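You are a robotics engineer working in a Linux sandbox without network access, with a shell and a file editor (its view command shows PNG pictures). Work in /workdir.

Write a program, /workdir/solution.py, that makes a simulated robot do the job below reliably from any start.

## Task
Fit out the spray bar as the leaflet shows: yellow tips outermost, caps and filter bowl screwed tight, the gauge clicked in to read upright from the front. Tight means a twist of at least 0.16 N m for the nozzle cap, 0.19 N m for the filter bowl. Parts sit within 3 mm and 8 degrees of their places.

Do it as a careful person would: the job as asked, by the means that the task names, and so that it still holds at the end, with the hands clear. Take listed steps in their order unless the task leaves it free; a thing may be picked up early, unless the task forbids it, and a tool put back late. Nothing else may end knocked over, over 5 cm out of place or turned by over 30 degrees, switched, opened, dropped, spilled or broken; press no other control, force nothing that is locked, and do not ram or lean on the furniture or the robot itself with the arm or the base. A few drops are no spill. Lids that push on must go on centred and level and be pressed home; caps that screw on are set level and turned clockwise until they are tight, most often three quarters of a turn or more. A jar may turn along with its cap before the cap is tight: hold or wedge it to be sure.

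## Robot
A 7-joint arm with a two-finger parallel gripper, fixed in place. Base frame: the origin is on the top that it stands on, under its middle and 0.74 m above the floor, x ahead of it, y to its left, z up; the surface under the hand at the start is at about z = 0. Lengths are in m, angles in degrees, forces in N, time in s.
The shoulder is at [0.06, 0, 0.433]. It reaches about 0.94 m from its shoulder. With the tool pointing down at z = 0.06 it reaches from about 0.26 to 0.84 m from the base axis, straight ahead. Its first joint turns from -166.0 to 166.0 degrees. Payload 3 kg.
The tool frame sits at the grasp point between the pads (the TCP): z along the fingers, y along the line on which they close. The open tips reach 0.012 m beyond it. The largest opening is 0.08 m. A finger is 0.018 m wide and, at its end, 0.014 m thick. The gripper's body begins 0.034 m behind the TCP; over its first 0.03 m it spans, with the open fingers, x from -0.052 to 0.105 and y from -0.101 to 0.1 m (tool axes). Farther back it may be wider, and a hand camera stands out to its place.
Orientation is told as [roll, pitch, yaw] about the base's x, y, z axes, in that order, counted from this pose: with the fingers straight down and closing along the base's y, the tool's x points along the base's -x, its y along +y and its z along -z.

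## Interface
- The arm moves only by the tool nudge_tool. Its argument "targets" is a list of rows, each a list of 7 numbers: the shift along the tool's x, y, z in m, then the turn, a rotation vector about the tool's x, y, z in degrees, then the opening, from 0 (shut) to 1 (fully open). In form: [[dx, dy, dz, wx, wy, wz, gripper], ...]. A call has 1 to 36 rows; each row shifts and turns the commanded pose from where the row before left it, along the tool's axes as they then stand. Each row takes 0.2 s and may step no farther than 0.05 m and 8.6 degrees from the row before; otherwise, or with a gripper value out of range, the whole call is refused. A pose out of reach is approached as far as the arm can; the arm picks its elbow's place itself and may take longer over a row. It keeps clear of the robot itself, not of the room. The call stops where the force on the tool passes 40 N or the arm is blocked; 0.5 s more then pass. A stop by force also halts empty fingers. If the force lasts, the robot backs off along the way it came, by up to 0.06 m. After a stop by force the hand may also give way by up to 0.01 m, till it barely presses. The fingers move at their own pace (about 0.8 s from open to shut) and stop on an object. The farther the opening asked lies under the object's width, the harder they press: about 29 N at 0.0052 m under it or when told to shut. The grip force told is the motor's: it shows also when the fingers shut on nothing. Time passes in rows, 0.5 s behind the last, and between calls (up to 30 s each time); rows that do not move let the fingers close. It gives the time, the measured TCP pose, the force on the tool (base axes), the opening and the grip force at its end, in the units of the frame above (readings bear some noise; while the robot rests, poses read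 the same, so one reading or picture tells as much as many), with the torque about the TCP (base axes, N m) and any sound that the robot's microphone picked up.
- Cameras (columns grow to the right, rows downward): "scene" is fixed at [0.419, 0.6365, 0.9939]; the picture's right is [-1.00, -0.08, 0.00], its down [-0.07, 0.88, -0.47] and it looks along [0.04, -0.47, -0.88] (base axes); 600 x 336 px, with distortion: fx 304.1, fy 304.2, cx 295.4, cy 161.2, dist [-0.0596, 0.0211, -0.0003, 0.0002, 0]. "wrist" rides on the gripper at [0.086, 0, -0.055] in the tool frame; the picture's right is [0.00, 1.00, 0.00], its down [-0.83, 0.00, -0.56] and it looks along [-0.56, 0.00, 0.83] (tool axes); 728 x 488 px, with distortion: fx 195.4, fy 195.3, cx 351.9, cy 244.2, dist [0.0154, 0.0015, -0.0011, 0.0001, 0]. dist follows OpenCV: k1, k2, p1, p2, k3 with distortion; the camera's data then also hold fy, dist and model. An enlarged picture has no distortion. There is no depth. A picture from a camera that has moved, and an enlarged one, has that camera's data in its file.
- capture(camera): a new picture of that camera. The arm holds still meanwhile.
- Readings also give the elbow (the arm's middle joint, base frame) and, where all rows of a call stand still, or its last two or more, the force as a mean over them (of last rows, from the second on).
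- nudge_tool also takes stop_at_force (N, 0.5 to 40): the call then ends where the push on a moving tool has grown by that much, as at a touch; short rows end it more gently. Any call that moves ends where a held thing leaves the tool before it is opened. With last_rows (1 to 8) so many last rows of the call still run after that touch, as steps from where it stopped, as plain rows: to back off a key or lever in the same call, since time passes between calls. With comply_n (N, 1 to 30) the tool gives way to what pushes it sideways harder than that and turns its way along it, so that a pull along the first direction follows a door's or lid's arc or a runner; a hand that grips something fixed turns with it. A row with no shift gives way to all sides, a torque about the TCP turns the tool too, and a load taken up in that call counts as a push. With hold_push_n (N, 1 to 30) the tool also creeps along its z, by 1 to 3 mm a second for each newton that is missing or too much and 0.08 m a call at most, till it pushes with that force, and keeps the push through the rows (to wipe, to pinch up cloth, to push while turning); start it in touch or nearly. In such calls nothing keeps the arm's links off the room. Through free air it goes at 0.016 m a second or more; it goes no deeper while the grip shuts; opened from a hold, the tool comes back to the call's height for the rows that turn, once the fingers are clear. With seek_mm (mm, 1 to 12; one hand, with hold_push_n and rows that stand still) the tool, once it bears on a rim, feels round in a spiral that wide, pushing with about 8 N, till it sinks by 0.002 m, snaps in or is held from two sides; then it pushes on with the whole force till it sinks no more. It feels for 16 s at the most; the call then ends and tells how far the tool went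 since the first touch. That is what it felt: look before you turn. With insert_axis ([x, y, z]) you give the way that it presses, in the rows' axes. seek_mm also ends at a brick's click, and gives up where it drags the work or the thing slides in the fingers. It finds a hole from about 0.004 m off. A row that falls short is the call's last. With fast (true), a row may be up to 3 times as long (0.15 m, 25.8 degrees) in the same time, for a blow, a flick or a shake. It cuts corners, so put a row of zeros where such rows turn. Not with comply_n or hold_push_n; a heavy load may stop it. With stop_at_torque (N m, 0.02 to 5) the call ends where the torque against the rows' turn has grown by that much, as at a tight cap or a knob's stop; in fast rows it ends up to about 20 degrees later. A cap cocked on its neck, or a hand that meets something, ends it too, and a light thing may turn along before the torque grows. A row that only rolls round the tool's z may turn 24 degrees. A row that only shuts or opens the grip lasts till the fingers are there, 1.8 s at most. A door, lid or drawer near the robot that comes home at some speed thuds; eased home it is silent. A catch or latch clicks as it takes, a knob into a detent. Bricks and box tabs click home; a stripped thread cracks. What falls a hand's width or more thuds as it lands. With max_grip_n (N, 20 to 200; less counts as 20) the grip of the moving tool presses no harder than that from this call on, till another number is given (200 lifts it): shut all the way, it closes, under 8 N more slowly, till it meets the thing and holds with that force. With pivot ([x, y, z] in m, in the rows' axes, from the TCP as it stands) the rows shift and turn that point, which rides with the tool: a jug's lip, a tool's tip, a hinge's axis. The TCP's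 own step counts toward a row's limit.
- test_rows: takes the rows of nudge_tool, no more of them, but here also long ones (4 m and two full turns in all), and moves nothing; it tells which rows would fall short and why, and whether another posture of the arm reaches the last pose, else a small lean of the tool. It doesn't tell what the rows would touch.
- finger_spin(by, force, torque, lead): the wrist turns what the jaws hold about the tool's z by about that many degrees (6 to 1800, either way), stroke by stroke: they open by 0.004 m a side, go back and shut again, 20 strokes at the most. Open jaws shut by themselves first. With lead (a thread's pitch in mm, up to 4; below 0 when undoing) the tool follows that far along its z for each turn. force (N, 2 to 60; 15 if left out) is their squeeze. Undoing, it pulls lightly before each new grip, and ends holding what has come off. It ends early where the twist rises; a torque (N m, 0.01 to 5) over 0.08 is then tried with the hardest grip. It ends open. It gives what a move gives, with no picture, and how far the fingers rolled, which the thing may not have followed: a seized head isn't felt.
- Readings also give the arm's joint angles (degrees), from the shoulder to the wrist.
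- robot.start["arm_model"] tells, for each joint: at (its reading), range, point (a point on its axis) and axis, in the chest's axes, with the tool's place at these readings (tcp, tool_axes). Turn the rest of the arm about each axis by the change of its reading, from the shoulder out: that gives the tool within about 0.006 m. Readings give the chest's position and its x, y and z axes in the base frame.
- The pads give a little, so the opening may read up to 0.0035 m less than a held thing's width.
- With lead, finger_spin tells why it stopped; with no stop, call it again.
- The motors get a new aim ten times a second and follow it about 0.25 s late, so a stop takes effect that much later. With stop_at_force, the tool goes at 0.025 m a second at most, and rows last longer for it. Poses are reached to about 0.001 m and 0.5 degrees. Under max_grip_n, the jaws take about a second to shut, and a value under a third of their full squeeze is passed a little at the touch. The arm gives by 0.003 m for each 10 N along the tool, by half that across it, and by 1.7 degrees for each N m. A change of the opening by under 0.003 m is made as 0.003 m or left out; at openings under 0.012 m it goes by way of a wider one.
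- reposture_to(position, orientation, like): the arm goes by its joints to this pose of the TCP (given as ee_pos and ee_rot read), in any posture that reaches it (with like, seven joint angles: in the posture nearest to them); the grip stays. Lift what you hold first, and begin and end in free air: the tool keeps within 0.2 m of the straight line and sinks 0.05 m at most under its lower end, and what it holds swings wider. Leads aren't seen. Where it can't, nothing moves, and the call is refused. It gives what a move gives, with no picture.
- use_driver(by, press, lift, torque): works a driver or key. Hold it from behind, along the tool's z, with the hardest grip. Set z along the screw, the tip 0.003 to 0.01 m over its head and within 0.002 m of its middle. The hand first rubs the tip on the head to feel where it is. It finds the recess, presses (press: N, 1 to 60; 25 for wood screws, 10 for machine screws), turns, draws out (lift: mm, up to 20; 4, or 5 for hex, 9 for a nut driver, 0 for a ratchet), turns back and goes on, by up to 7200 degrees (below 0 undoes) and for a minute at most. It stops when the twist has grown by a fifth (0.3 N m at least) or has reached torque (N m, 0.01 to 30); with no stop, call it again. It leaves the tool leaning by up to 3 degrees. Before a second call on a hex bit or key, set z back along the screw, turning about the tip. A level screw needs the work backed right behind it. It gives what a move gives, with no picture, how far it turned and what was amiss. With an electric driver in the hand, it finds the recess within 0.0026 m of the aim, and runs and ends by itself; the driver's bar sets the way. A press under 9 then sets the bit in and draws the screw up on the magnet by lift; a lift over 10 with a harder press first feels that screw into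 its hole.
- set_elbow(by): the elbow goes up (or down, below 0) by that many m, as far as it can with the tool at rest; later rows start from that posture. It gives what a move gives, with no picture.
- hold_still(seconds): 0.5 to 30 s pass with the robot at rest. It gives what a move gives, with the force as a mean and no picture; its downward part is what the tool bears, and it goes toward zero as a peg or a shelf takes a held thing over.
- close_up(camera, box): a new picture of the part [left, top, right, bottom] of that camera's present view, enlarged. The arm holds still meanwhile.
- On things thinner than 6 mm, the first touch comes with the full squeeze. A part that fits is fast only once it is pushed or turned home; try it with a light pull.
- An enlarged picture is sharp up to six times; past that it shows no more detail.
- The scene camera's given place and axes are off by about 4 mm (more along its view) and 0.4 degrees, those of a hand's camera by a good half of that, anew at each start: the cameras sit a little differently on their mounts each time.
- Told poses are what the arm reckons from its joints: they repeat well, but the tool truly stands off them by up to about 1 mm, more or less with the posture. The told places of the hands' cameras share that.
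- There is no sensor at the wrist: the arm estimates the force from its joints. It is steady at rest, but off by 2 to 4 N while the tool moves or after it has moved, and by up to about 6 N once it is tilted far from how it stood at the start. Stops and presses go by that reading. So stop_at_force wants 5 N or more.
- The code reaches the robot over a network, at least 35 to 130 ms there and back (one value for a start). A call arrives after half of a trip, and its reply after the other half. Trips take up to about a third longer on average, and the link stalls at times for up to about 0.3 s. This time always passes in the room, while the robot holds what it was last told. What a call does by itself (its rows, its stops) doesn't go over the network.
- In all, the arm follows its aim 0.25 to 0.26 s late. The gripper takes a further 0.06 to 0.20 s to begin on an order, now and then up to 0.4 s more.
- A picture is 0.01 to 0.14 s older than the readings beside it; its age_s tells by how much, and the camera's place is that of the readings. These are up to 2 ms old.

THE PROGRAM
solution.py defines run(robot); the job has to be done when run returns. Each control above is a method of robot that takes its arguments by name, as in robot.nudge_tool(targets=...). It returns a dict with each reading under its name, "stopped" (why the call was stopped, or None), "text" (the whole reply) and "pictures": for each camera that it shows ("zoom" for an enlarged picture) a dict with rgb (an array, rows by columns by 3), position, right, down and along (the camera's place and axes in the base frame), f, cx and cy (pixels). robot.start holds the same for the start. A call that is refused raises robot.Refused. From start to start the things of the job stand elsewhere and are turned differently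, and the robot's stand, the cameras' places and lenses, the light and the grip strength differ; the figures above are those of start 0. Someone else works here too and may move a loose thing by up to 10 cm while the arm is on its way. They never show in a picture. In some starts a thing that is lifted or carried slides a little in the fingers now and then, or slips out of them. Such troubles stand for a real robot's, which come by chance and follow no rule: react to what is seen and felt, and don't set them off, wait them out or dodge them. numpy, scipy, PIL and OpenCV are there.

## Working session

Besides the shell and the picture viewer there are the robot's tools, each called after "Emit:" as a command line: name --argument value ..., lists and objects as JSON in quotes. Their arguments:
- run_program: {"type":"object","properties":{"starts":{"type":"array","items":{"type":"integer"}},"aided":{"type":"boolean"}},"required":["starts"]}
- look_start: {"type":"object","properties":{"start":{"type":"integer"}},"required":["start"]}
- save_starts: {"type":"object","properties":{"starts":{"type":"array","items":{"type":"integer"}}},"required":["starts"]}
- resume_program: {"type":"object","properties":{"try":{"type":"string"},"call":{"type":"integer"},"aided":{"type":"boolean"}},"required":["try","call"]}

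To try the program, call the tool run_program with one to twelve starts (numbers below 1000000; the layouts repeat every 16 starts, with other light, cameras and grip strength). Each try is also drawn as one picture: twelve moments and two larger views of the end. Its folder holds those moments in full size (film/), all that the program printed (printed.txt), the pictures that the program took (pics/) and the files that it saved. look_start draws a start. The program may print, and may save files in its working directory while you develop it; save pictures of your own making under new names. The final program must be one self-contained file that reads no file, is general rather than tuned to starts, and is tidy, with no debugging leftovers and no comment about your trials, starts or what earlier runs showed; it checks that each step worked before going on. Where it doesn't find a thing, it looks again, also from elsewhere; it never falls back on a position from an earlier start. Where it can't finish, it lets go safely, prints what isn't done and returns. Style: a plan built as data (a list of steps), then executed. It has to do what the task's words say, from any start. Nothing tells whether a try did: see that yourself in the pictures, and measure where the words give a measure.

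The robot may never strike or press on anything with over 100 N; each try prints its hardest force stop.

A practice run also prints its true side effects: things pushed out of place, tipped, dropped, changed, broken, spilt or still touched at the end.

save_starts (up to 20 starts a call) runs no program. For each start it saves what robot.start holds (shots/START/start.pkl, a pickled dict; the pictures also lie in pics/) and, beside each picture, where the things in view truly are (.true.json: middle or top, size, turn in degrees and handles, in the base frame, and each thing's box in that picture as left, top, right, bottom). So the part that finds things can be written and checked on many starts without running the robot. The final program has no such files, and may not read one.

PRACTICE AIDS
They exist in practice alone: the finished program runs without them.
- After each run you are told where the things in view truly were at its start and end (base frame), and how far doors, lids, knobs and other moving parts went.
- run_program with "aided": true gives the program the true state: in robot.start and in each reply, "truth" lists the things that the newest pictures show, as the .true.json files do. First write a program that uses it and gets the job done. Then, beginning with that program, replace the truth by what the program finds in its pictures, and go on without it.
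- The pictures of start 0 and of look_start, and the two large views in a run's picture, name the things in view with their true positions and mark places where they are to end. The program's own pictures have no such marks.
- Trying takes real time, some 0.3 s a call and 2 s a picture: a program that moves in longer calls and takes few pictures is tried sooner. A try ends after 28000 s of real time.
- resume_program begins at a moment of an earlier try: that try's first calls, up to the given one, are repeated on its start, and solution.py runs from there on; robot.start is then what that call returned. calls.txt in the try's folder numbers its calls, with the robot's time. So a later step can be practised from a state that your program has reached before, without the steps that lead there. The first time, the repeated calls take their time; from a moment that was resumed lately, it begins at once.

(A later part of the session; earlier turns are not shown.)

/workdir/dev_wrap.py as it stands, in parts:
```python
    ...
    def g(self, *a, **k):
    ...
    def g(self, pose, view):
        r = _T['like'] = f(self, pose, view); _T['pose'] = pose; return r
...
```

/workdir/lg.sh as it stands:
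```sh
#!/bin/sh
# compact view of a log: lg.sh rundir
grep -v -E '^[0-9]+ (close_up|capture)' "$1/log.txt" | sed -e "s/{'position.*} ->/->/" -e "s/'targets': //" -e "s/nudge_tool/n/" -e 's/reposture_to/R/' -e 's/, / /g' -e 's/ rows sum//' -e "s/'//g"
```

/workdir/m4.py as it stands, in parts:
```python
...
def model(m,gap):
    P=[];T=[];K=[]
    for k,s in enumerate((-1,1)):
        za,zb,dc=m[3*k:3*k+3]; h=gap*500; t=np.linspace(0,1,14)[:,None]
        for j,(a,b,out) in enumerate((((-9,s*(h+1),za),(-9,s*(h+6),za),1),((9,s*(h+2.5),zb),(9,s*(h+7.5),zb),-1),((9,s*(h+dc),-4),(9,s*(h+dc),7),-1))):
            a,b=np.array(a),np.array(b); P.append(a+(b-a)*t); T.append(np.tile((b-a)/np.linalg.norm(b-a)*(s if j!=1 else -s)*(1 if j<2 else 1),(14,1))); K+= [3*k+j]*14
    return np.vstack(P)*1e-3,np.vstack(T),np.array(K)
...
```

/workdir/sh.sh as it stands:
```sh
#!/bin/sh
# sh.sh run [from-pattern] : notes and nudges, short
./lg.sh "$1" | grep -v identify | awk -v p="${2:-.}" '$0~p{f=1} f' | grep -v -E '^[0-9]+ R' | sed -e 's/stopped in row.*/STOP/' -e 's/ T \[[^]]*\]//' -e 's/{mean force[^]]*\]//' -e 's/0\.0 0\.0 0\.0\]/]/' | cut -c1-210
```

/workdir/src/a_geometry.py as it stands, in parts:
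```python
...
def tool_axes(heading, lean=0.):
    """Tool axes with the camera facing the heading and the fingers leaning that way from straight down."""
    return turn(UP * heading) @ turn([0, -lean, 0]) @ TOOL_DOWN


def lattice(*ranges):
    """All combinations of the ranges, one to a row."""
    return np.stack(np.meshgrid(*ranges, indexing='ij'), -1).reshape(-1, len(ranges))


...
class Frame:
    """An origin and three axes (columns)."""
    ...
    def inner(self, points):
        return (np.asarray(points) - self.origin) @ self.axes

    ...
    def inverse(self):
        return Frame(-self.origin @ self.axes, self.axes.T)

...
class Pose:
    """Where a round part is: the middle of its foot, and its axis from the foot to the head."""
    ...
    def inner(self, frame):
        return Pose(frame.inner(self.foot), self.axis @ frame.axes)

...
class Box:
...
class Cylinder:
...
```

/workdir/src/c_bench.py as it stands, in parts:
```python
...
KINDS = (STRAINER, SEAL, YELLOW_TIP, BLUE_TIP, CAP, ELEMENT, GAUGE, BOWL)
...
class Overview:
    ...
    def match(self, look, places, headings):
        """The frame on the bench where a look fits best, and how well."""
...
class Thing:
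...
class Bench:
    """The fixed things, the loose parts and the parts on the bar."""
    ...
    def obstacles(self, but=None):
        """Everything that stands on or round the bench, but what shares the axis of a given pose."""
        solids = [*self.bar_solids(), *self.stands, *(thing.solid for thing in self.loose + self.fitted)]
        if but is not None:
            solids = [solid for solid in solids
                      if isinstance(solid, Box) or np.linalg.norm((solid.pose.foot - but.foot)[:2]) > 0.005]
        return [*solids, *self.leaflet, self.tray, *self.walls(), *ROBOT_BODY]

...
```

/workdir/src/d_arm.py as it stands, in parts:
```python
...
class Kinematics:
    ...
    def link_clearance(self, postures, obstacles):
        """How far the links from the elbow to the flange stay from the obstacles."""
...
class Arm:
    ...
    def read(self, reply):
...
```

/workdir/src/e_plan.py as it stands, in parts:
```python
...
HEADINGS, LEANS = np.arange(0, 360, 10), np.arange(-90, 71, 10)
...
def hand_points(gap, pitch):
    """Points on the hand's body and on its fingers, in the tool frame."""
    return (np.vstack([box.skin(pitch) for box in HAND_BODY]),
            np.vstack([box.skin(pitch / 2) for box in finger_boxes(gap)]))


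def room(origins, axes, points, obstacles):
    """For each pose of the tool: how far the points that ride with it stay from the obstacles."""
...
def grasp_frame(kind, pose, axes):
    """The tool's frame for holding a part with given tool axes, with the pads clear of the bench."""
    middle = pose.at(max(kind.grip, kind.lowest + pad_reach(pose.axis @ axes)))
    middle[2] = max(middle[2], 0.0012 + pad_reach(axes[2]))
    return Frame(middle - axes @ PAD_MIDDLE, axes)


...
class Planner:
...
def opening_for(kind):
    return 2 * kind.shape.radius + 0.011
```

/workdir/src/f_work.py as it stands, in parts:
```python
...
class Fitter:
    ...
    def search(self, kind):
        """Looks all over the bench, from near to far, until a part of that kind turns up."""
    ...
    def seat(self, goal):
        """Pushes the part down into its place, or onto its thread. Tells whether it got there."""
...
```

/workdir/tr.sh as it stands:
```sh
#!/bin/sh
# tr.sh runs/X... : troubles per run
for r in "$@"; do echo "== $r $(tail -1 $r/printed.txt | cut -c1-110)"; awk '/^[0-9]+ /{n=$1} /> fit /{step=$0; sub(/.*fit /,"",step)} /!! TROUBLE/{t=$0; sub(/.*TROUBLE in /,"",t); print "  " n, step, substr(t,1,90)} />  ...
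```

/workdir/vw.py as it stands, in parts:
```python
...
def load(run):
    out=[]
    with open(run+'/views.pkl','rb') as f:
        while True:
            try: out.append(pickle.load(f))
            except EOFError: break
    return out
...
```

Emit:
run_program --starts '[0,1,2,3,4,5]' --aided true

```text
start 0: the program ran to its end; ended at 2012 s after 957 calls; force stops 0; side effects: none; picture: runs/023_start0/film.png
truly, at the start (base frame, m): nozzle strainer middle [0.378, 0.166, 0.022], turned 48.0 degrees; nozzle seal middle [0.687, 0.286, 0.017], turned -135.0 degrees; nozzle strainer middle [0.605, 0.024, 0.022], turned 160.0 degrees; nozzle seal middle [0.655, 0.254, 0.017], turned -135.0 degrees; blue spray tip middle [0.196, -0.266, 0.011], turned 174.0 degrees; nozzle strainer middle [0.388, 0.233, 0.022], turned 172.0 degrees; nozzle seal middle [0.623, 0.222, 0.017], turned -135.0 degrees; blue spray tip middle [0.175, -0.215, 0.011], turned -165.0 degrees; nozzle strainer middle [0.829, 0.14, 0.022], turned 47.0 degrees; nozzle seal middle [0.591, 0.19, 0.017], turned -135.0 degrees; yellow spray tip middle [0.056, -0.241, 0.011], turned -132.0 degrees; filter element middle [0.548, 0.387, 0.028], turned -129.0 degrees; nozzle cap middle [0.24, -0.226, 0.014], turned -151.0 degrees; nozzle cap middle [0.14, -0.313, 0.014], turned -141.0 degrees; nozzle cap middle [0.372, -0.352, 0.014], turned -138.0 degrees; nozzle cap middle [0.294, -0.308, 0.014], turned 63.0 degrees
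truly, at the end (base frame, m): yellow spray tip middle [0.469, 0.045, 0.097], turned -164.0 degrees; blue spray tip middle [0.376, -0.047, 0.097], turned -140.0 degrees; blue spray tip middle [0.423, -0.001, 0.097], turned -105.0 degrees; yellow spray tip middle [0.331, -0.094, 0.097], turned -65.0 degrees; filter element middle [0.522, 0.097, 0.072], turned -159.0 degrees; nozzle cap middle [0.469, 0.045, 0.079], turned -166.0 degrees; nozzle cap middle [0.377, -0.047, 0.079], turned 168.0 degrees; nozzle cap middle [0.331, -0.093, 0.079], turned 28.0 degrees; nozzle cap middle [0.423, -0.001, 0.079], turned 15.0 degrees; filter bowl middle [0.521, 0.097, 0.082], turned -174.0 degrees; pressure gauge middle [0.283, -0.141, 0.072], turned -135.0 degrees; leaflet middle [0.597, -0.207, 0.133], turned -135.0 degrees

start 1: the program ran to its end; ended at 793 s after 560 calls; force stops 0; side effects: none; picture: runs/023_start1/film.png
truly, at the start (base frame, m): nozzle strainer middle [0.747, -0.488, 0.022], turned -161.0 degrees; nozzle seal middle [0.787, -0.284, 0.017], turned 180.0 degrees; yellow spray tip middle [0.146, -0.166, 0.011], turned -109.0 degrees; nozzle strainer middle [0.733, -0.197, 0.022], turned -104.0 degrees; nozzle seal middle [0.742, -0.284, 0.017], turned 180.0 degrees; blue spray tip middle [-0.067, -0.384, 0.011], turned -167.0 degrees; nozzle strainer middle [0.565, -0.183, 0.022], turned -172.0 degrees; nozzle seal middle [0.697, -0.284, 0.017], turned 180.0 degrees; blue spray tip middle [0.123, -0.223, 0.011], turned -152.0 degrees; nozzle strainer middle [0.321, -0.205, 0.022], turned 72.0 degrees; nozzle seal middle [0.652, -0.284, 0.017], turned 180.0 degrees; yellow spray tip middle [0.093, -0.4, 0.011], turned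 179.0 degrees; filter element middle [0.602, -0.348, 0.028], turned -172.0 degrees; nozzle cap middle [0.178, -0.47, 0.014], turned -168.0 degrees; nozzle cap middle [-0.008, -0.317, 0.014], turned 74.0 degrees; nozzle cap middle [0.105, -0.325, 0.014], turned -168.0 degrees
truly, at the end (base frame, m): nozzle strainer middle [0.747, -0.488, 0.022], turned -161.0 degrees; yellow spray tip middle [0.146, -0.166, 0.011], turned -109.0 degrees; nozzle strainer middle [0.332, -0.3, 0.072], turned -134.0 degrees; blue spray tip middle [-0.067, -0.384, 0.011], turned -167.0 degrees; blue spray tip middle [0.123, -0.223, 0.011], turned -152.0 degrees; nozzle strainer middle [0.397, -0.3, 0.072], turned 92.0 degrees; yellow spray tip middle [0.463, -0.3, 0.097], turned -138.0 degrees; filter element middle [0.602, -0.348, 0.028], turned -172.0 degrees; nozzle cap middle [0.463, -0.3, 0.079], turned 128.0 degrees; nozzle cap middle [-0.008, -0.317, 0.014], turned 74.0 degrees; nozzle cap middle [0.105, -0.325, 0.014], turned -168.0 degrees; nozzle cap middle [0.028, -0.483, 0.014], turned -143.0 degrees; filter bowl middle [0.424, -0.172, 0.023], turned -97.0 degrees; pressure gauge middle [0.225, -0.19, 0.031], turned 180.0 degrees; leaflet middle [0.467, -0.53, 0.133], turned -173.0 degrees
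Stopped because the hand has no way to the strainer. Not done: strainer on port 4, seal on port 2, seal on port 3, seal on port 4, blue tip on port 2, blue tip on port 3, yellow tip on port 4, cap on port 2, cap on port 3, cap on port 4, filter element on neck, filter bowl on neck, gauge on coupler

start 2: the program ran to its end; ended at 952 s after 669 calls; force stops 1, the hardest at 40 N; side effects: none; picture: runs/023_start2/film.png
truly, at the start (base frame, m): nozzle strainer middle [0.431, 0.41, 0.022], turned 102.0 degrees; yellow spray tip middle [0.155, 0.063, 0.011], turned -98.0 degrees; nozzle strainer middle [0.391, 0.467, 0.022], turned -6.0 degrees; blue spray tip middle [0.144, -0.17, 0.011], turned -87.0 degrees; nozzle strainer middle [0.202, 0.737, 0.022], turned 171.0 degrees; blue spray tip middle [0.387, 0.111, 0.011], turned -71.0 degrees; nozzle strainer middle [0.222, 0.278, 0.022], turned 155.0 degrees; yellow spray tip middle [0.26, -0.07, 0.011], turned -80.0 degrees; filter element middle [0.396, 0.303, 0.028], turned -81.0 degrees; nozzle cap middle [0.461, -0.003, 0.014], turned -86.0 degrees; nozzle cap middle [0.209, -0.103, 0.014], turned -92.0 degrees; nozzle cap middle [0.337, 0.02, 0.014], turned -60.0 degrees; nozzle cap middle [0.345, -0.087, 0.014], turned -72.0 degrees; filter bowl middle [0.193, 0.517, 0.023], turned -121.0 degrees; pressure gauge middle [0.19, 0.125, 0.031], turned -90.0 degrees
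truly, at the end (base frame, m): nozzle seal middle [0.3, 0.168, 0.084], turned -123.0 degrees; yellow spray tip middle [0.155, 0.063, 0.011], turned -98.0 degrees; blue spray tip middle [0.3, 0.233, 0.097], turned -25.0 degrees; nozzle strainer middle [0.3, 0.168, 0.072], turned 132.0 degrees; blue spray tip middle [0.3, 0.299, 0.097], turned -42.0 degrees; yellow spray tip middle [0.3, 0.363, 0.097], turned -42.0 degrees; filter element middle [0.396, 0.303, 0.028], turned -81.0 degrees; nozzle cap middle [0.461, -0.003, 0.014], turned -86.0 degrees; nozzle cap middle [0.209, -0.103, 0.014], turned -92.0 degrees; nozzle cap middle [0.3, 0.363, 0.079], turned -54.0 degrees; nozzle cap middle [0.345, -0.087, 0.014], turned -72.0 degrees; filter bowl middle [0.193, 0.517, 0.023], turned -121.0 degrees; pressure gauge middle [0.19, 0.125, 0.031], turned -90.0 degrees; leaflet middle [0.557, 0.364, 0.133], turned -91.0 degrees
Stopped because the hand has no way to the yellow tip. Not done: yellow tip on port 4, cap on port 2, cap on port 3, cap on port 4, filter element on neck, filter bowl on neck, gauge on coupler

start 3: the program ran to its end; ended at 417 s after 405 calls; force stops 0; side effects: none; picture: runs/023_start3/film.png
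truly, at the start (base frame, m): nozzle strainer middle [0.817, -0.384, 0.022], turned 32.0 degrees; yellow spray tip middle [0.125, -0.167, 0.011], turned -180.0 degrees; nozzle strainer middle [0.701, -0.162, 0.022], turned -108.0 degrees; nozzle seal middle [0.742, -0.284, 0.017], turned 180.0 degrees; blue spray tip middle [-0.06, -0.257, 0.011], turned -176.0 degrees; nozzle strainer middle [0.446, -0.413, 0.022], turned 14.0 degrees; nozzle seal middle [0.697, -0.284, 0.017], turned 180.0 degrees; blue spray tip middle [0.166, -0.206, 0.011], turned -158.0 degrees; nozzle strainer middle [0.552, -0.395, 0.022], turned -100.0 degrees; nozzle seal middle [0.652, -0.284, 0.017], turned 180.0 degrees; yellow spray tip middle [0.023, -0.238, 0.011], turned -178.0 degrees; filter element middle [0.875, -0.185, 0.028], turned -18.0 degrees; nozzle cap middle [0.075, -0.215, 0.014], turned -164.0 degrees; nozzle cap middle [-0.001, -0.325, 0.014], turned 168.0 degrees; nozzle cap middle [0.124, -0.389, 0.014], turned -10.0 degrees; nozzle cap middle [0.064, -0.318, 0.014], turned -15.0 degrees
truly, at the end (base frame, m): nozzle strainer middle [0.817, -0.384, 0.022], turned 32.0 degrees; nozzle seal middle [0.787, -0.284, 0.017], turned 180.0 degrees; yellow spray tip middle [0.125, -0.167, 0.011], turned -180.0 degrees; nozzle strainer middle [0.701, -0.162, 0.022], turned -108.0 degrees; nozzle seal middle [0.742, -0.284, 0.017], turned 180.0 degrees; blue spray tip middle [-0.06, -0.257, 0.011], turned -176.0 degrees; nozzle strainer middle [0.464, -0.3, 0.072], turned 25.0 degrees; blue spray tip middle [0.166, -0.206, 0.011], turned -158.0 degrees; nozzle strainer middle [0.552, -0.395, 0.022], turned -100.0 degrees; nozzle seal middle [0.464, -0.3, 0.084],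 turned 157.0 degrees; yellow spray tip middle [0.54, -0.161, 0.011], turned -89.0 degrees; filter element middle [0.875, -0.185, 0.028], turned -18.0 degrees; nozzle cap middle [0.075, -0.215, 0.014], turned -164.0 degrees; nozzle cap middle [-0.001, -0.325, 0.014], turned 168.0 degrees; nozzle cap middle [0.124, -0.389, 0.014], turned -10.0 degrees; nozzle cap middle [0.064, -0.318, 0.014], turned -15.0 degrees
Stopped because the yellow tip does not go into place. Not done: yellow tip on port 1, cap on port 1, strainer on port 2, strainer on port 3, strainer on port 4, seal on port 2, seal on port 3, seal on port 4, blue tip on port 2, blue tip on port 3, yellow tip on port 4, cap on port 2, cap on port 3, cap on port 4, filter element on neck, filter bowl on neck, gauge on coupler

start 4: the program ran to its end; ended at 641 s after 350 calls; force stops 1, the hardest at 40 N; side effects: none; picture: runs/023_start4/film.png
truly, at the start (base frame, m): nozzle strainer middle [0.384, 0.24, 0.022], turned -65.0 degrees; yellow spray tip middle [0.399, -0.219, 0.011], turned -125.0 degrees; nozzle strainer middle [0.381, 0.414, 0.022], turned 19.0 degrees; nozzle seal middle [0.284, 0.442, 0.017], turned -90.0 degrees; blue spray tip middle [0.332, -0.25, 0.011], turned -81.0 degrees; nozzle strainer middle [0.332, 0.234, 0.026], turned -70.0 degrees; nozzle seal middle [0.284, 0.397, 0.017], turned -90.0 degrees; nozzle strainer middle [0.187, 0.052, 0.022], turned 114.0 degrees; nozzle seal middle [0.284, 0.353, 0.017], turned -90.0 degrees; yellow spray tip middle [0.259, -0.298, 0.011], turned -93.0 degrees; filter element middle [0.111, 0.379, 0.028], turned -6.0 degrees; nozzle cap middle [0.328, -0.168, 0.014], turned -96.0 degrees; nozzle cap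 middle [0.401, -0.135, 0.014], turned -94.0 degrees; nozzle cap middle [0.345, -0.301, 0.014], turned -4.0 degrees; filter bowl middle [0.204, 0.14, 0.023], turned 0.0 degrees; leaflet middle [0.52, 0.122, 0.133], turned -90.0 degrees
truly, at the end (base frame, m): nozzle seal middle [0.284, 0.487, 0.017], turned -90.0 degrees; yellow spray tip middle [0.301, 0.163, 0.097], turned -68.0 degrees; nozzle strainer middle [0.299, 0.098, 0.072], turned -28.0 degrees; nozzle seal middle [0.284, 0.442, 0.017], turned -90.0 degrees; blue spray tip middle [0.332, -0.25, 0.011], turned -81.0 degrees; nozzle strainer middle [0.461, 0.5, 0.022], turned 161.0 degrees; nozzle seal middle [0.284, 0.397, 0.017], turned -90.0 degrees; nozzle strainer middle [0.187, 0.052, 0.022], turned 114.0 degrees; filter element middle [0.111, 0.379, 0.028], turned -6.0 degrees; nozzle cap middle [0.328, -0.168, 0.014], turned -96.0 degrees; nozzle cap middle [0.3, 0.163, 0.079], turned 175.0 degrees; nozzle cap middle [0.345, -0.301, 0.014], turned -4.0 degrees; filter bowl middle [0.204, 0.14, 0.023], turned 0.0 degrees; pressure gauge middle [0.19, -0.075, 0.031], turned -90.0 degrees; leaflet middle [0.52, 0.122, 0.133], turned -90.0 degrees
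Stopped because the arm refused a move (it found no way there; nothing moved). Not done: strainer on port 3, strainer on port 4, seal on port 2, seal on port 3, seal on port 4, blue tip on port 2, blue tip on port 3, yellow tip on port 4, cap on port 2, cap on port 3, cap on port 4, filter element on neck, filter bowl on neck, gauge on coupler

start 5: the program ran to its end; ended at 1250 s after 841 calls; force stops 0; side effects: none; picture: runs/023_start5/film.png
truly, at the start (base frame, m): nozzle strainer middle [0.468, 0.178, 0.022], turned 28.0 degrees; nozzle seal middle [0.687, 0.285, 0.017], turned -135.0 degrees; yellow spray tip middle [0.169, -0.242, 0.011], turned 84.0 degrees; nozzle strainer middle [0.766, 0.133, 0.022], turned -17.0 degrees; nozzle seal middle [0.655, 0.253, 0.017], turned -135.0 degrees; blue spray tip middle [0.229, -0.336, 0.011], turned 62.0 degrees; nozzle strainer middle [0.637, 0.081, 0.022], turned -52.0 degrees; nozzle seal middle [0.623, 0.222, 0.017], turned -135.0 degrees; blue spray tip middle [0.384, -0.179, 0.011], turned -23.0 degrees; nozzle strainer middle [0.478, -0.075, 0.022], turned 14.0 degrees; nozzle seal middle [0.591, 0.19, 0.017], turned -135.0 degrees; yellow spray tip middle [0.17, -0.133, 0.011], turned -97.0 degrees; filter element middle [0.538, 0.232, 0.028], turned -57.0 degrees; nozzle cap middle [0.133, -0.187, 0.014], turned -137.0 degrees; nozzle cap middle [0.238, -0.238, 0.014], turned -134.0 degrees; nozzle cap middle [0.302, -0.276, 0.014], turned -140.0 degrees
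truly, at the end (base frame, m): nozzle strainer middle [0.423, -0.002, 0.072], turned 31.0 degrees; nozzle seal middle [0.33, -0.094, 0.084], turned 172.0 degrees; yellow spray tip middle [0.469, 0.045, 0.097], turned 143.0 degrees; nozzle strainer middle [0.331, -0.094, 0.072], turned -54.0 degrees; blue spray tip middle [0.377, -0.048, 0.097], turned 112.0 degrees; nozzle strainer middle [0.377, -0.048, 0.072], turned -69.0 degrees; nozzle seal middle [0.423, -0.002, 0.084], turned -172.0 degrees; blue spray tip middle [0.423, -0.002, 0.097], turned 15.0 degrees; yellow spray tip middle [0.17, -0.133, 0.011], turned -97.0 degrees; filter element middle [0.538, 0.232, 0.028], turned -57.0 degrees; nozzle cap middle [0.133, -0.187, 0.014], turned -137.0 degrees; nozzle cap middle [0.238, -0.238, 0.014], turned -134.0 degrees; nozzle cap middle [0.469, 0.045, 0.079], turned 179.0 degrees; nozzle cap middle [0.309, -0.398, 0.014], turned -147.0 degrees; filter bowl middle [0.36, 0.053, 0.031], turned -148.0 degrees; pressure gauge middle [0.223, -0.046, 0.031], turned -135.0 degrees
Stopped because the yellow tip is no longer where it was. Not done: yellow tip on port 4, cap on port 2, cap on port 3, cap on port 4, filter element on neck, filter bowl on neck, gauge on coupler
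```

```bash
cd /workdir; ./tr.sh runs/023_start* | cut -c1-130 | awk '/^==/{n=0} n++<22'
```

```text
== runs/023_start0 
  576 (cap port 4) take the arm has no free route
  601 (cap port 4) set_down
  700 (filter bowl neck) set_down
     x2
  802 (gauge coupler) take the gauge is no longer where it was
     x3
  875 REFUSED reposture_to {'position': [0.241, -0.047, 0.114], 'orientation': [0.0, 20.0, 0.0], 'like': [-84.614, 21.703, 50.713,
  875 (gauge coupler) take the arm refused a move (it found no way there; nothing moved)
  881 (gauge coupler) take the arm has no free route
  900 (gauge coupler) take the gauge is no longer where it was
     x2
== runs/023_start1 Stopped because the hand has no way to the strainer. Not done: strainer on port 4, seal on port 2, seal on por
  228 (yellow tip port 1) take the yellow tip is no longer where it was
  369 (strainer port 4) choose the hand has no way to the strainer
     x16
== runs/023_start2 Stopped because the hand has no way to the yellow tip. Not done: yellow tip on port 4, cap on port 2, cap on p
  484 (yellow tip port 4) choose the hand has no way to the yellow tip
     x16
== runs/023_start3 Stopped because the yellow tip does not go into place. Not done: yellow tip on port 1, cap on port 1, strainer
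  206 (yellow tip port 1) put the yellow tip does not go into place
     x16
  387 (yellow tip port 1) set_down
== runs/023_start4 Stopped because the arm refused a move (it found no way there; nothing moved). Not done: strainer on port 3, s
  282 (strainer port 3) take the strainer is no longer where it was
  306 REFUSED reposture_to {'position': [0.3, 0.035, 0.153], 'orientation': [0.0, -9.248, -90.0], 'like': [-1.235, 18.212, 32.028,
  306 (strainer port 3) put the arm refused a move (it found no way there; nothing moved)
  307 REFUSED reposture_to {'position': [0.3, 0.035, 0.153], 'orientation': [0.0, -9.248, -90.0], 'like': [-1.235, 18.212, 32.028,
  307 (strainer port 3) put the arm refused a move (it found no way there; nothing moved)
  308 REFUSED reposture_to {'position': [0.3, 0.035, 0.153], 'orientation': [0.0, -9.248, -90.0], 'like': [-1.235, 18.212, 32.028,
  308 (strainer port 3) put the arm refused a move (it found no way there; nothing moved)
  309 REFUSED reposture_to {'position': [0.3, 0.035, 0.153], 'orientation': [0.0, -9.248, -90.0], 'like': [-1.235, 18.212, 32.028,
  309 (strainer port 3) put the arm refused a move (it found no way there; nothing moved)
  310 REFUSED reposture_to {'position': [0.3, 0.035, 0.153], 'orientation': [0.0, -9.248, -90.0], 'like': [-1.235, 18.212, 32.028,
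  310 (strainer port 3) put the arm refused a move (it found no way there; nothing moved)
  311 REFUSED reposture_to {'position': [0.3, 0.035, 0.153], 'orientation': [0.0, -9.248, -90.0], 'like': [-1.235, 18.212, 32.028,
  311 (strainer port 3) put the arm refused a move (it found no way there; nothing moved)
  312 REFUSED reposture_to {'position': [0.3, 0.035, 0.153], 'orientation': [0.0, -9.248, -90.0], 'like': [-1.235, 18.212, 32.028,
  312 (strainer port 3) put the arm refused a move (it found no way there; nothing moved)
  313 REFUSED reposture_to {'position': [0.3, 0.035, 0.153], 'orientation': [0.0, -9.248, -90.0], 'like': [-1.235, 18.212, 32.028,
  313 (strainer port 3) put the arm refused a move (it found no way there; nothing moved)
  314 REFUSED reposture_to {'position': [0.3, 0.035, 0.153], 'orientation': [0.0, -9.248, -90.0], 'like': [-1.235, 18.212, 32.028,
  314 (strainer port 3) put the arm refused a move (it found no way there; nothing moved)
  315 REFUSED reposture_to {'position': [0.3, 0.035, 0.153], 'orientation': [0.0, -9.248, -90.0], 'like': [-1.235, 18.212, 32.028,
  315 (strainer port 3) put the arm refused a move (it found no way there; nothing moved)
== runs/023_start5 Stopped because the yellow tip is no longer where it was. Not done: yellow tip on port 4, cap on port 2, cap o
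  418 (blue tip port 2) take the blue tip is no longer where it was
  502 (yellow tip port 4) take the yellow tip is no longer where it was
     x16
```

```bash
cd /workdir && cat lib.py; cat t6.py | head -30; ls t*.py; ./sh.sh runs/023_start3 'fit .yellow tip port 1' | head -34 | cut -c1-200
```

```text
import glob
for _f in sorted(glob.glob('/workdir/src/*.py')): exec(compile(open(_f).read(), _f, 'exec'))
from tools import save, montage
import pickle, json, time
from t5 import *
import sys
def fakezoom(v):
    def zoom(point,width):
        z=np.clip(488/(width*v.pixels_per_metre(point)),1.2,3); w=View(v.pic,v.camera,v.blockers); return w
    return zoom
ims=[]
for s in range(8):
    o,vs=views(s); t=time.time(); b=Bench(vs); t=time.time()-t
    F=lambda f:np.r_[b.bar.inner(f.origin)[:2]*1e3,(bearing(f.axes[:,0])-bearing(b.bar.axes[:,0])+180)%360-180].round(1)
    print(s,round(t,1),b.tint,np.round(b.scores,2),'bar',b.bar.origin[:2]*1e3,bearing(b.bar.axes[:,0]).round(1),'tray',F(b.tray.frame),'leaflet',F(b.leaflet.frame),'top',F(b.top.frame),b.top.high[:2]*2e3)
    if s in (1,2,4,7):
        for v in vs[:3]:
            m=sort_pixels(v,b.tint); im=v.pic['rgb']//3
            for k,c in dict(bench=(60,90,60),grey=(110,110,160),pale=(255,255,255),black=(255,0,255),red=(255,0,0),yellow=(255,255,0),green=(0,255,0),blue=(0,120,255)).items(): im[m[k]]=c
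            cv=v.cover([b.leaflet,b.tray,*b.bar_solids(),*ROBOT_BODY[:2],*v.blockers]); im[cv]//=2
            ims.append(cv2.resize(im[:420],None,fx=.68,fy=.68,interpolation=cv2.INTER_AREA))
montage(ims,3,'v/a.png')
t1.py
t2.py
t3.py
t4.py
t5.py
t6.py
t7.py
t8.py
tools.py
  # > fit (yellow tip port 1)
  # > search (yellow tip)
  # choose (yellow tip port 1) -> (yellow tipP[23.4 -237.2 -0.2] Way(at [23.0 -238.3 19.5] h250 l-20 hov[-8.0 -23.0 72.0] c0.15 q[-107.0 20.0 6.0 162.0 3.0 18.0 5.0])) 8.4s
  # > take (yellow tipP[23.4 -237.2 -0.2] Way(at [23.0 -238.3 19.5] h250 l-20 hov[-8.0 -23.0 72.0] c0.15 q[-107.0 20.0 6.0 162.0 3.0 18.0 5.0]))
172 n {1 [0.0 0.0 0.0 ] g 32.0} -> 172.7 [0.4667 -0.3021 0.1171] [-0.2 0.3 -40.2] F [-0.6 -1.1 -0.8] gap 0.0316 0.0   } 
  # notice 3 3 2 2 4 1 0 1
  # locate SyellowP[23.4 -237.2 -0.2]->(P[24.0 -237.8 -0.6] 1) TRUE tip d[-1.0 -0.2 0.6] tilt 0 yaw -178.0
183 n {1 [-0.5 0.8 0.2 ] g 32.0} -> 182.3 [0.0156 -0.2621 0.0915] [0.0 20.0 -110.2] F [-0.8 -2.2 -2.4] gap 0.0316 0.1    
184 n {8 [-0.0 -0.0 72.6 ] g 32.0 stop_at_force: 10} -> 185.8 [0.0242 -0.2385 0.0226] [0.0 20.0 -110.2] F [-0.5 -3.6 -0.2] gap 0.0316 0.0    
185 n {1 [-1.4 0.0 3.8 ] g 32.0 stop_at_force: 10} -> 186.6 [0.0238 -0.2388 0.0186] [0.0 20.0 -110.2] F [-0.7 -3.7 0.0] gap 0.0316 0.1    
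  # locate SyellowP[24.0 -237.8 -0.6]->(P[24.5 -237.2 0.7] 1) TRUE tip d[-1.5 -0.8 -0.7] tilt 0 yaw -178.0
188 n {1 [1.1 0.2 -1.0 ] g 32.0 stop_at_force: 10} -> 188.5 [0.0244 -0.2377 0.0199] [0.0 20.0 -110.2] F [-0.8 -3.0 -0.5] gap 0.0316 0.0    
189 n {1 [0.0 0.0 0.0 ] g 0.0} -> 189.7 [0.0244 -0.2376 0.0198] [0.0 20.0 -110.2] F [-1.0 -3.5 -0.8] gap 0.0145 34.9   } 
190 n {1 [1.0 0.0 -2.9 ] g 0.0 stop_at_force: 18} -> 190.5 [0.0244 -0.2377 0.0229] [0.0 20.0 -110.2] F [-0.2 -3.0 -1.3] gap 0.0145 34.9    
191 n {1 [0.0 0.0 0.0 ] g 0.0} -> 191.3 [0.0243 -0.2378 0.0229] [0.0 20.0 -110.2] F [-0.1 -3.0 -1.3] gap 0.0145 34.9   } 
192 n {4 [0.0 -0.0 -72.6 ] g 0.0} -> 192.7 [0.0165 -0.2616 0.0913] [0.0 20.0 -110.2] F [-1.1 -2.0 -1.8] gap 0.0145 34.9    
  # measure_load like 1.00 d[0.8 0.6 0.3] P[-6.7 0.0 17.7]ax[0.358 0.0 -0.934] lean -21.0 tilt 1.0 TRUE tip d[-0.4 -0.5 -1.1] tilt 0 yaw -178.0
  # way_to_socket (port 1) -> Way(at [463.5 -299.9 105.0] h320 l-21 hov[11.0 -10.0 23.0] c0.03 q[-38.0 35.0 1.0 116.0 1.0 51.0 2.0]) 
  # > put (port 1 Way(at [463.5 -299.9 105.0] h320 l-21 hov[11.0 -10.0 23.0] c0.03 q[-38.0 35.0 1.0 116.0 1.0 51.0 2.0]))
  # measure_load like 1.00 d[0.2 0.4 -0.2] P[-6.7 0.0 17.7]ax[0.358 0.0 -0.934] lean -21.0 tilt 0.1 TRUE tip d[0.0 -0.4 -1.0] tilt 1 yaw -108.0
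  # locate SredP[463.4 -299.8 50.0]->(P[463.1 -300.1 48.4] 0.798) TRUE strainer d[-1.1 0.1 2.1] tilt 0 yaw 25.0
201 n {3 [9.3 -0.4 18.1 -] g 0.0} -> 202.9 [0.4637 -0.2998 0.1144] [0.0 21.1 -40.2] F [1.0 -3.1 -0.4] gap 0.0145 34.8    
202 n {5 [-5.1 -0.0 13.2 ] g 0.0 stop_at_force: 7.0} -> 204.6 [0.4641 -0.3003 0.1061] [0.0 21.0 -40.2] F [0.7 -2.8 1.3] gap 0.0145 35.2 STOP
203 n {2 [-2.1 -0.0 5.4 0.1 -0.0 -0.2] g 0.0 stop_at_force: 7.0} -> 205.7 [0.4643 -0.3005 0.1061] [0.0 21.0 -40.2] F [0.4 -2.4 0.2] gap 0.0145 34.8 STOP
  # seat (F[463.2 -300.1 103.4] h320.0) -> False 
204 n {2 [3.5 0.0 -9.2 ] g 0.0 stop_at_force: 18} -> 206.7 [0.463 -0.2999 0.1156] [0.0 21.0 -40.2] F [0.9 -3.4 -2.8] gap 0.0145 34.8    
205 n {1 [-1.2 0.4 -0.8 ] g 0.0} -> 207.4 [0.4646 -0.3006 0.1156] [0.0 21.0 -40.2] F [0.7 -3.6 -2.7] gap 0.0145 34.9    
206 n {1 [-9.7 0.1 -16.6 ] g 0.0} -> 208.2 [0.4762 -0.31 0.1275] [0.0 21.1 -40.2] F [0.9 -3.8 -2.2] gap 0.0145 35.4    
  # !! TROUBLE in put the yellow tip does not go into place
  # > recover ()
207 hold_still {seconds: 2.0} -> 210.8 [0.4762 -0.31 0.1275] [0.0 21.0 -40.2] F [1.0 -3.8 -2.3] gap 0.0145 34.9   } 
  # way_to_socket (port 1) -> Way(at [463.5 -299.9 105.0] h320 l-21 hov[11.0 -10.0 23.0] c0.03 q[-38.0 35.0 1.0 116.0 1.0 51.0 2.0]) 
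  # > put (port 1 Way(at [463.5 -299.9 105.0] h320 l-21 hov[11.0 -10.0 23.0] c0.03 q[-38.0 35.0 1.0 116.0 1.0 51.0 2.0]))
  # measure_load like 1.00 d[0.2 0.5 -0.1] P[-6.7 0.0 17.7]ax[0.358 0.0 -0.934] lean -21.0 tilt 0.0 TRUE tip d[0.0 -0.4 -1.8] tilt 1 yaw -108.0
```

```bash
cd /workdir && cat > st.py <<'E'
"""relative errors at put, and contact heights: st.py runs..."""
import sys,re,numpy as np
from collections import defaultdict
S=defaultdict(list)
num=lambda s:np.array(eval(s),float)
for r in sys.argv[1:]:
    L=open(r+'/log.txt').read().split('\n'); kind=None
    for i,l in enumerate(L):
        m=re.match(r'  # > fit \((.*) (port \d|neck|coupler)\)',l)
        if m: kind=m.group(1).replace('yellow ','').replace('blue ',''); first=True
        m=re.match(r'  # > put .* h(-?\d+) l(-?\d+)',l)
        if m and first:
            h,lean=int(m.group(1)),int(m.group(2)); a=b=z=g=p=None; like=0; last=None; post=[np.nan]*5
            for k in L[i+1:i+60]:
                if '> fit' in k or '> recover' in k: break
                t=re.search(r'TRUE \w+ d(\[.*?\])',k)
                if 'measure_load' in k and t: a=num(t.group(1))
                if '# locate' in k:
                    q=re.search(r'P(\[.*?\]).*->\(P(\[.*?\])(ax\[.*?\])? ([\d.]+)',k)
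                    if p is None: p=num(q.group(2))-num(q.group(1)); like=float(q.group(4)); b=num(t.group(1)) if t else None
                    else: post=[*(num(q.group(2))-num(q.group(1))),np.degrees(np.arccos(num(q.group(3)[2:])[2])) if q.group(3) else 0,float(q.group(4))]
                n=re.search(r'nudge_tool.*-> [\d.]+ (\[.*?\])',k)
                if n: last=num(n.group(1))*1e3
                s=re.search(r'# seat \(F(\[.*?\])',k)
                if s: z=last-num(s.group(1))
            if p is None or z is None: continue
            first=False
            R=np.array([[np.cos(np.radians(h)),np.sin(np.radians(h)),0],[-np.sin(np.radians(h)),np.cos(np.radians(h)),0],[0,0,1]])
            nan=np.full(3,np.nan)
            S[kind].append(np.r_[R@a if a is not None else nan,R@b if b is not None else nan,R@p,like,R@z,z[2]+p[2],R@post[:3],post[3:]])
np.set_printoptions(precision=1,suppress=True,linewidth=200,floatmode='fixed')
print('cols: true-load(3) | true-guide(3) | guide-nominal(3) like | contact-goal(3) contact-nominal | post-seat(3) tilt like')
import warnings; warnings.simplefilter('ignore')
for k,v in S.items():
    v=np.array(v); print(f'{k} n={len(v)}'); 
    for name,f in (('mean',np.nanmean),('sd  ',np.nanstd)): print('  ',name,' | '.join(' '.join(f'{x:5.1f}' for x in part) for part in np.split(f(v,0),[3,6,10,14])))
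    print('   min like',np.nanmin(v[:,9]).round(2),np.nanmin(v[:,-1]).round(2),'max tilt',np.nanmax(v[:,-2]).round(1), 'contact range',v[:,13].min().round(1),v[:,13].max().round(1))
E
python st.py runs/023_start*
```

```text
cols: true-load(3) | true-guide(3) | guide-nominal(3) like | contact-goal(3) contact-nominal | post-seat(3) tilt like
strainer n=18
   mean  -0.7  -0.0   0.3 |   nan   nan   nan |  -0.4   0.2   0.3   1.0 |   0.4   0.0  -0.5  -0.2 |  -0.1  -0.0  -0.4   0.0   1.0
   sd     0.5   0.3   0.4 |   nan   nan   nan |   0.8   0.4   0.4   0.0 |   0.3   0.3   0.3   0.4 |   0.3   0.2   0.2   0.0   0.0
   min like 1.0 1.0 max tilt 0.0 contact range -0.8 0.5
seal n=15
   mean  -0.7  -0.1   0.6 |  -0.5   0.0   0.4 |  -0.4  -0.1   0.1   1.0 |   0.3  -0.1   2.4   2.5 |  -0.8  -0.0   1.1   0.5   0.9
   sd     0.8   0.3   0.6 |   0.6   0.4   0.3 |   0.7   0.5   0.3   0.0 |   0.3   0.3   2.0   2.1 |   0.5   0.3   0.4   1.0   0.0
   min like 1.0 0.91 max tilt 2.6 contact range -2.7 5.4
tip n=13
   mean  -0.9  -0.0  -0.0 |  -1.0   0.0   1.4 |   0.3  -0.0  -0.9   0.8 |   0.3   0.0   0.8  -0.1 |  -0.7  -0.1   1.7   0.0   1.0
   sd     0.8   0.3   0.4 |   0.6   0.4   0.9 |   1.0   0.4   0.9   0.1 |   0.4   0.2   0.9   0.5 |   0.5   0.4   0.8   0.0   0.0
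   min like 0.67 1.0 max tilt 0.0 contact range -0.8 1.1
cap n=8
   mean  -0.1  -0.1  -0.5 |  -0.7  -0.1   1.9 |  -0.3   0.2   0.1   0.9 |  -0.1   0.0   8.6   8.7 |  -0.8  -0.1   0.6   0.0   0.8
   sd     0.5   0.5   0.5 |   0.9   0.7   0.3 |   0.9   0.6   0.3   0.0 |   0.2   0.5   0.6   0.6 |   1.0   0.4   0.4   0.0   0.0
   min like 0.84 0.75 max tilt 0.0 contact range 7.6 9.7
filter element n=1
   mean   0.0   0.1  -0.2 |   nan   nan   nan |  -1.5   0.4   0.8   1.0 |   0.3  -0.2  -0.3   0.5 |  -0.5  -0.0  -0.2   0.0   1.0
   sd     0.0   0.0   0.0 |   nan   nan   nan |   0.0   0.0   0.0   0.0 |   0.0   0.0   0.0   0.0 |   0.0   0.0   0.0   0.0   0.0
   min like 1.0 1.0 max tilt 0.0 contact range 0.5 0.5
filter bowl n=1
   mean  -0.5   0.1  -1.6 |  -0.9  -0.6   0.9 |  -0.5   0.4  -0.9   1.0 |  -0.9  -0.4  10.9  10.0 |  -1.3   0.1   2.3   0.0   0.9
   sd     0.0   0.0   0.0 |   0.0   0.0   0.0 |   0.0   0.0   0.0   0.0 |   0.0   0.0   0.0   0.0 |   0.0   0.0   0.0   0.0   0.0
   min like 1.0 0.88 max tilt 0.0 contact range 10.0 10.0
gauge n=1
   mean  -1.5   0.2  -0.5 |   nan   nan   nan |   0.7  -1.1  -0.7   0.7 |  -1.1  -1.2   0.7  -0.0 |  -0.4  -0.2   0.8   0.0   1.0
   sd     0.0   0.0   0.0 |   nan   nan   nan |   0.0   0.0   0.0   0.0 |   0.0   0.0   0.0   0.0 |   0.0   0.0   0.0   0.0   0.0
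   min like 0.67 1.0 max tilt 0.0 contact range -0.0 -0.0
```

```bash
cd /workdir && cat > off.py <<'E'
"""offline planner harness: fitter('runs/X') -> Fitter with the surveyed bench"""
from lib import *
class Stub:
    Refused=Exception
    def __init__(s,start): s.start=start
def fitter(run):
    d=pickle.load(open(run+'/bench.pkl','rb'))
    f=Fitter(Stub(d['start'])); b=Bench.__new__(Bench)
    b.tint=d['tint']; b.bar=Frame(**d['bar']); b.top,b.tray,*b.leaflet=[Box(Frame(**fr),lo,hi) for fr,lo,hi in d['boxes']]
    K={k.name:k for k in KINDS}
    b.loose=[Thing(K[n],Pose(**p)) for n,p in d['loose']]; b.fitted=[]; b.stands=[Cylinder(Pose(**p),r,h) for p,r,h in d['stands']]
    f.bench=b; f.planner=Planner(f.arm,b); return f
R=lambda x,n=0: np.round(np.asarray(x,float),n).tolist()
def fw(x): return f"h{x.heading%360:.0f} l{np.degrees(np.arctan2(-x.goal.axes[2,0],-x.goal.axes[2,2])):.0f} hov{R(x.hover*1e3)} c{x.cost:.2f} q{R(x.posture)}"
def near(f,x,y): return min(f.bench.loose,key=lambda t:np.linalg.norm(t.pose.foot[:2]-(x,y)))
E
cat > t9.py <<'E'
from off import *
for run,xy in (('runs/023_start1',(.747,-.488)),('runs/023_start2',(.155,.063))):
    f=fitter(run); t=near(f,*xy); b=f.bench; P=f.planner
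    print(t.kind.name,R(t.pose.foot*1e3),'in leaflet',R(b.leaflet[0].frame.inner(t.pose.foot)*1e3),'in top',R(b.top.frame.inner(t.pose.foot)*1e3),R(b.top.high*1e3))
    b.loose=[x for x in b.loose if x is t or x.kind is not t.kind]
    turns=lattice(HEADINGS,np.arange(-70,61,10)); goals=[grasp_frame(t.kind,t.pose,tool_axes(*a)) for a in turns]
    O=np.array([g.origin for g in goals]); A=np.array([g.axes for g in goals])
    body,fing=hand_points(opening_for(t.kind),.014); obs=b.obstacles(t.pose)
    sp=np.minimum(room(O,A,body,[b.top]+obs),room(O,A,fing,obs))
    seeds=P.model.seeds(O,A); rows=np.repeat(np.arange(len(O)),5); q,ok=P.model.inverse(O[rows],A[rows],seeds.reshape(-1,7))
    lk=P.model.link_clearance(q,[b.top]+obs)
    out=[(R(turns[r]),round(sp[r]*1e3,1),round(l*1e3),R(qq)) for r,qq,o,l in zip(rows,q,ok,lk) if o and sp[r]>-.004 and l>-.02]
    print(len(out)); 
    for o in sorted(out,key=lambda o:-min(o[1],o[2]))[:8]: print('  ',o)
E
python t9.py; python - <<'E'
import cv2,numpy as np,glob
a=[cv2.imread(f'/workdir/shots/{s}/pics/000_scene.png') for s in (1,2)]
print([x.shape for x in a]); 
cv2.imwrite('/workdir/v/a.png',np.hstack([cv2.resize(x,None,fx=1.3,fy=1.3) for x in a]))
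E
```

```text
filter element [601.0, -348.0, -0.0] in leaflet [-155.0, -62.0, -36.0] in top [-72.0, -229.0, -0.0] [412.0, 608.0, 0.0]
1360
   ([300.0, 0.0], np.float64(27.8), 87, [-33.0, 53.0, 0.0, 99.0, -0.0, 28.0, 27.0])
   ([300.0, 0.0], np.float64(27.8), 87, [-60.0, 60.0, 29.0, 96.0, -44.0, 36.0, 53.0])
   ([300.0, 0.0], np.float64(27.8), 87, [-5.0, 60.0, -29.0, 96.0, 44.0, 36.0, 1.0])
   ([300.0, 0.0], np.float64(27.8), 87, [-41.0, 54.0, 8.0, 99.0, -13.0, 29.0, 36.0])
   ([300.0, 0.0], np.float64(27.8), 87, [-25.0, 54.0, -8.0, 99.0, 13.0, 29.0, 19.0])
   ([300.0, -10.0], np.float64(26.8), 82, [-37.0, 56.0, 4.0, 90.0, 2.0, 43.0, 24.0])
   ([300.0, -10.0], np.float64(26.8), 82, [-61.0, 63.0, 32.0, 89.0, -35.0, 48.0, 44.0])
   ([300.0, -10.0], np.float64(26.8), 82, [-10.0, 61.0, -27.0, 88.0, 40.0, 50.0, 4.0])
yellow tip [155.0, 63.0, -2.0] in leaflet [305.0, -263.0, -154.0] in top [-211.0, 127.0, -2.0] [610.0, 410.0, 0.0]
99
   ([210.0, 30.0], np.float64(-1.1), 26, [6.0, 44.0, 2.0, 161.0, -76.0, 13.0, -123.0])
   ([210.0, 30.0], np.float64(-1.1), 0, [29.0, 43.0, -5.0, 168.0, -25.0, -1.0, -160.0])
   ([40.0, -40.0], np.float64(-1.4), 16, [39.0, 41.0, -2.0, 164.0, -2.0, 15.0, -0.0])
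   ([40.0, -40.0], np.float64(-1.4), 16, [5.0, 44.0, 11.0, 159.0, -58.0, 28.0, 38.0])
   ([40.0, -40.0], np.float64(-1.4), 16, [70.0, 45.0, -12.0, 160.0, 53.0, 25.0, -39.0])
   ([40.0, -40.0], np.float64(-1.4), 16, [36.0, 41.0, -2.0, 164.0, -10.0, 15.0, 5.0])
   ([40.0, -40.0], np.float64(-1.4), 16, [41.0, 41.0, -2.0, 164.0, 2.0, 15.0, -4.0])
   ([40.0, -50.0], np.float64(-1.5), 3, [39.0, 43.0, -2.0, 157.0, -1.0, 29.0, -1.0])
[(336, 600, 3), (336, 600, 3)]
```

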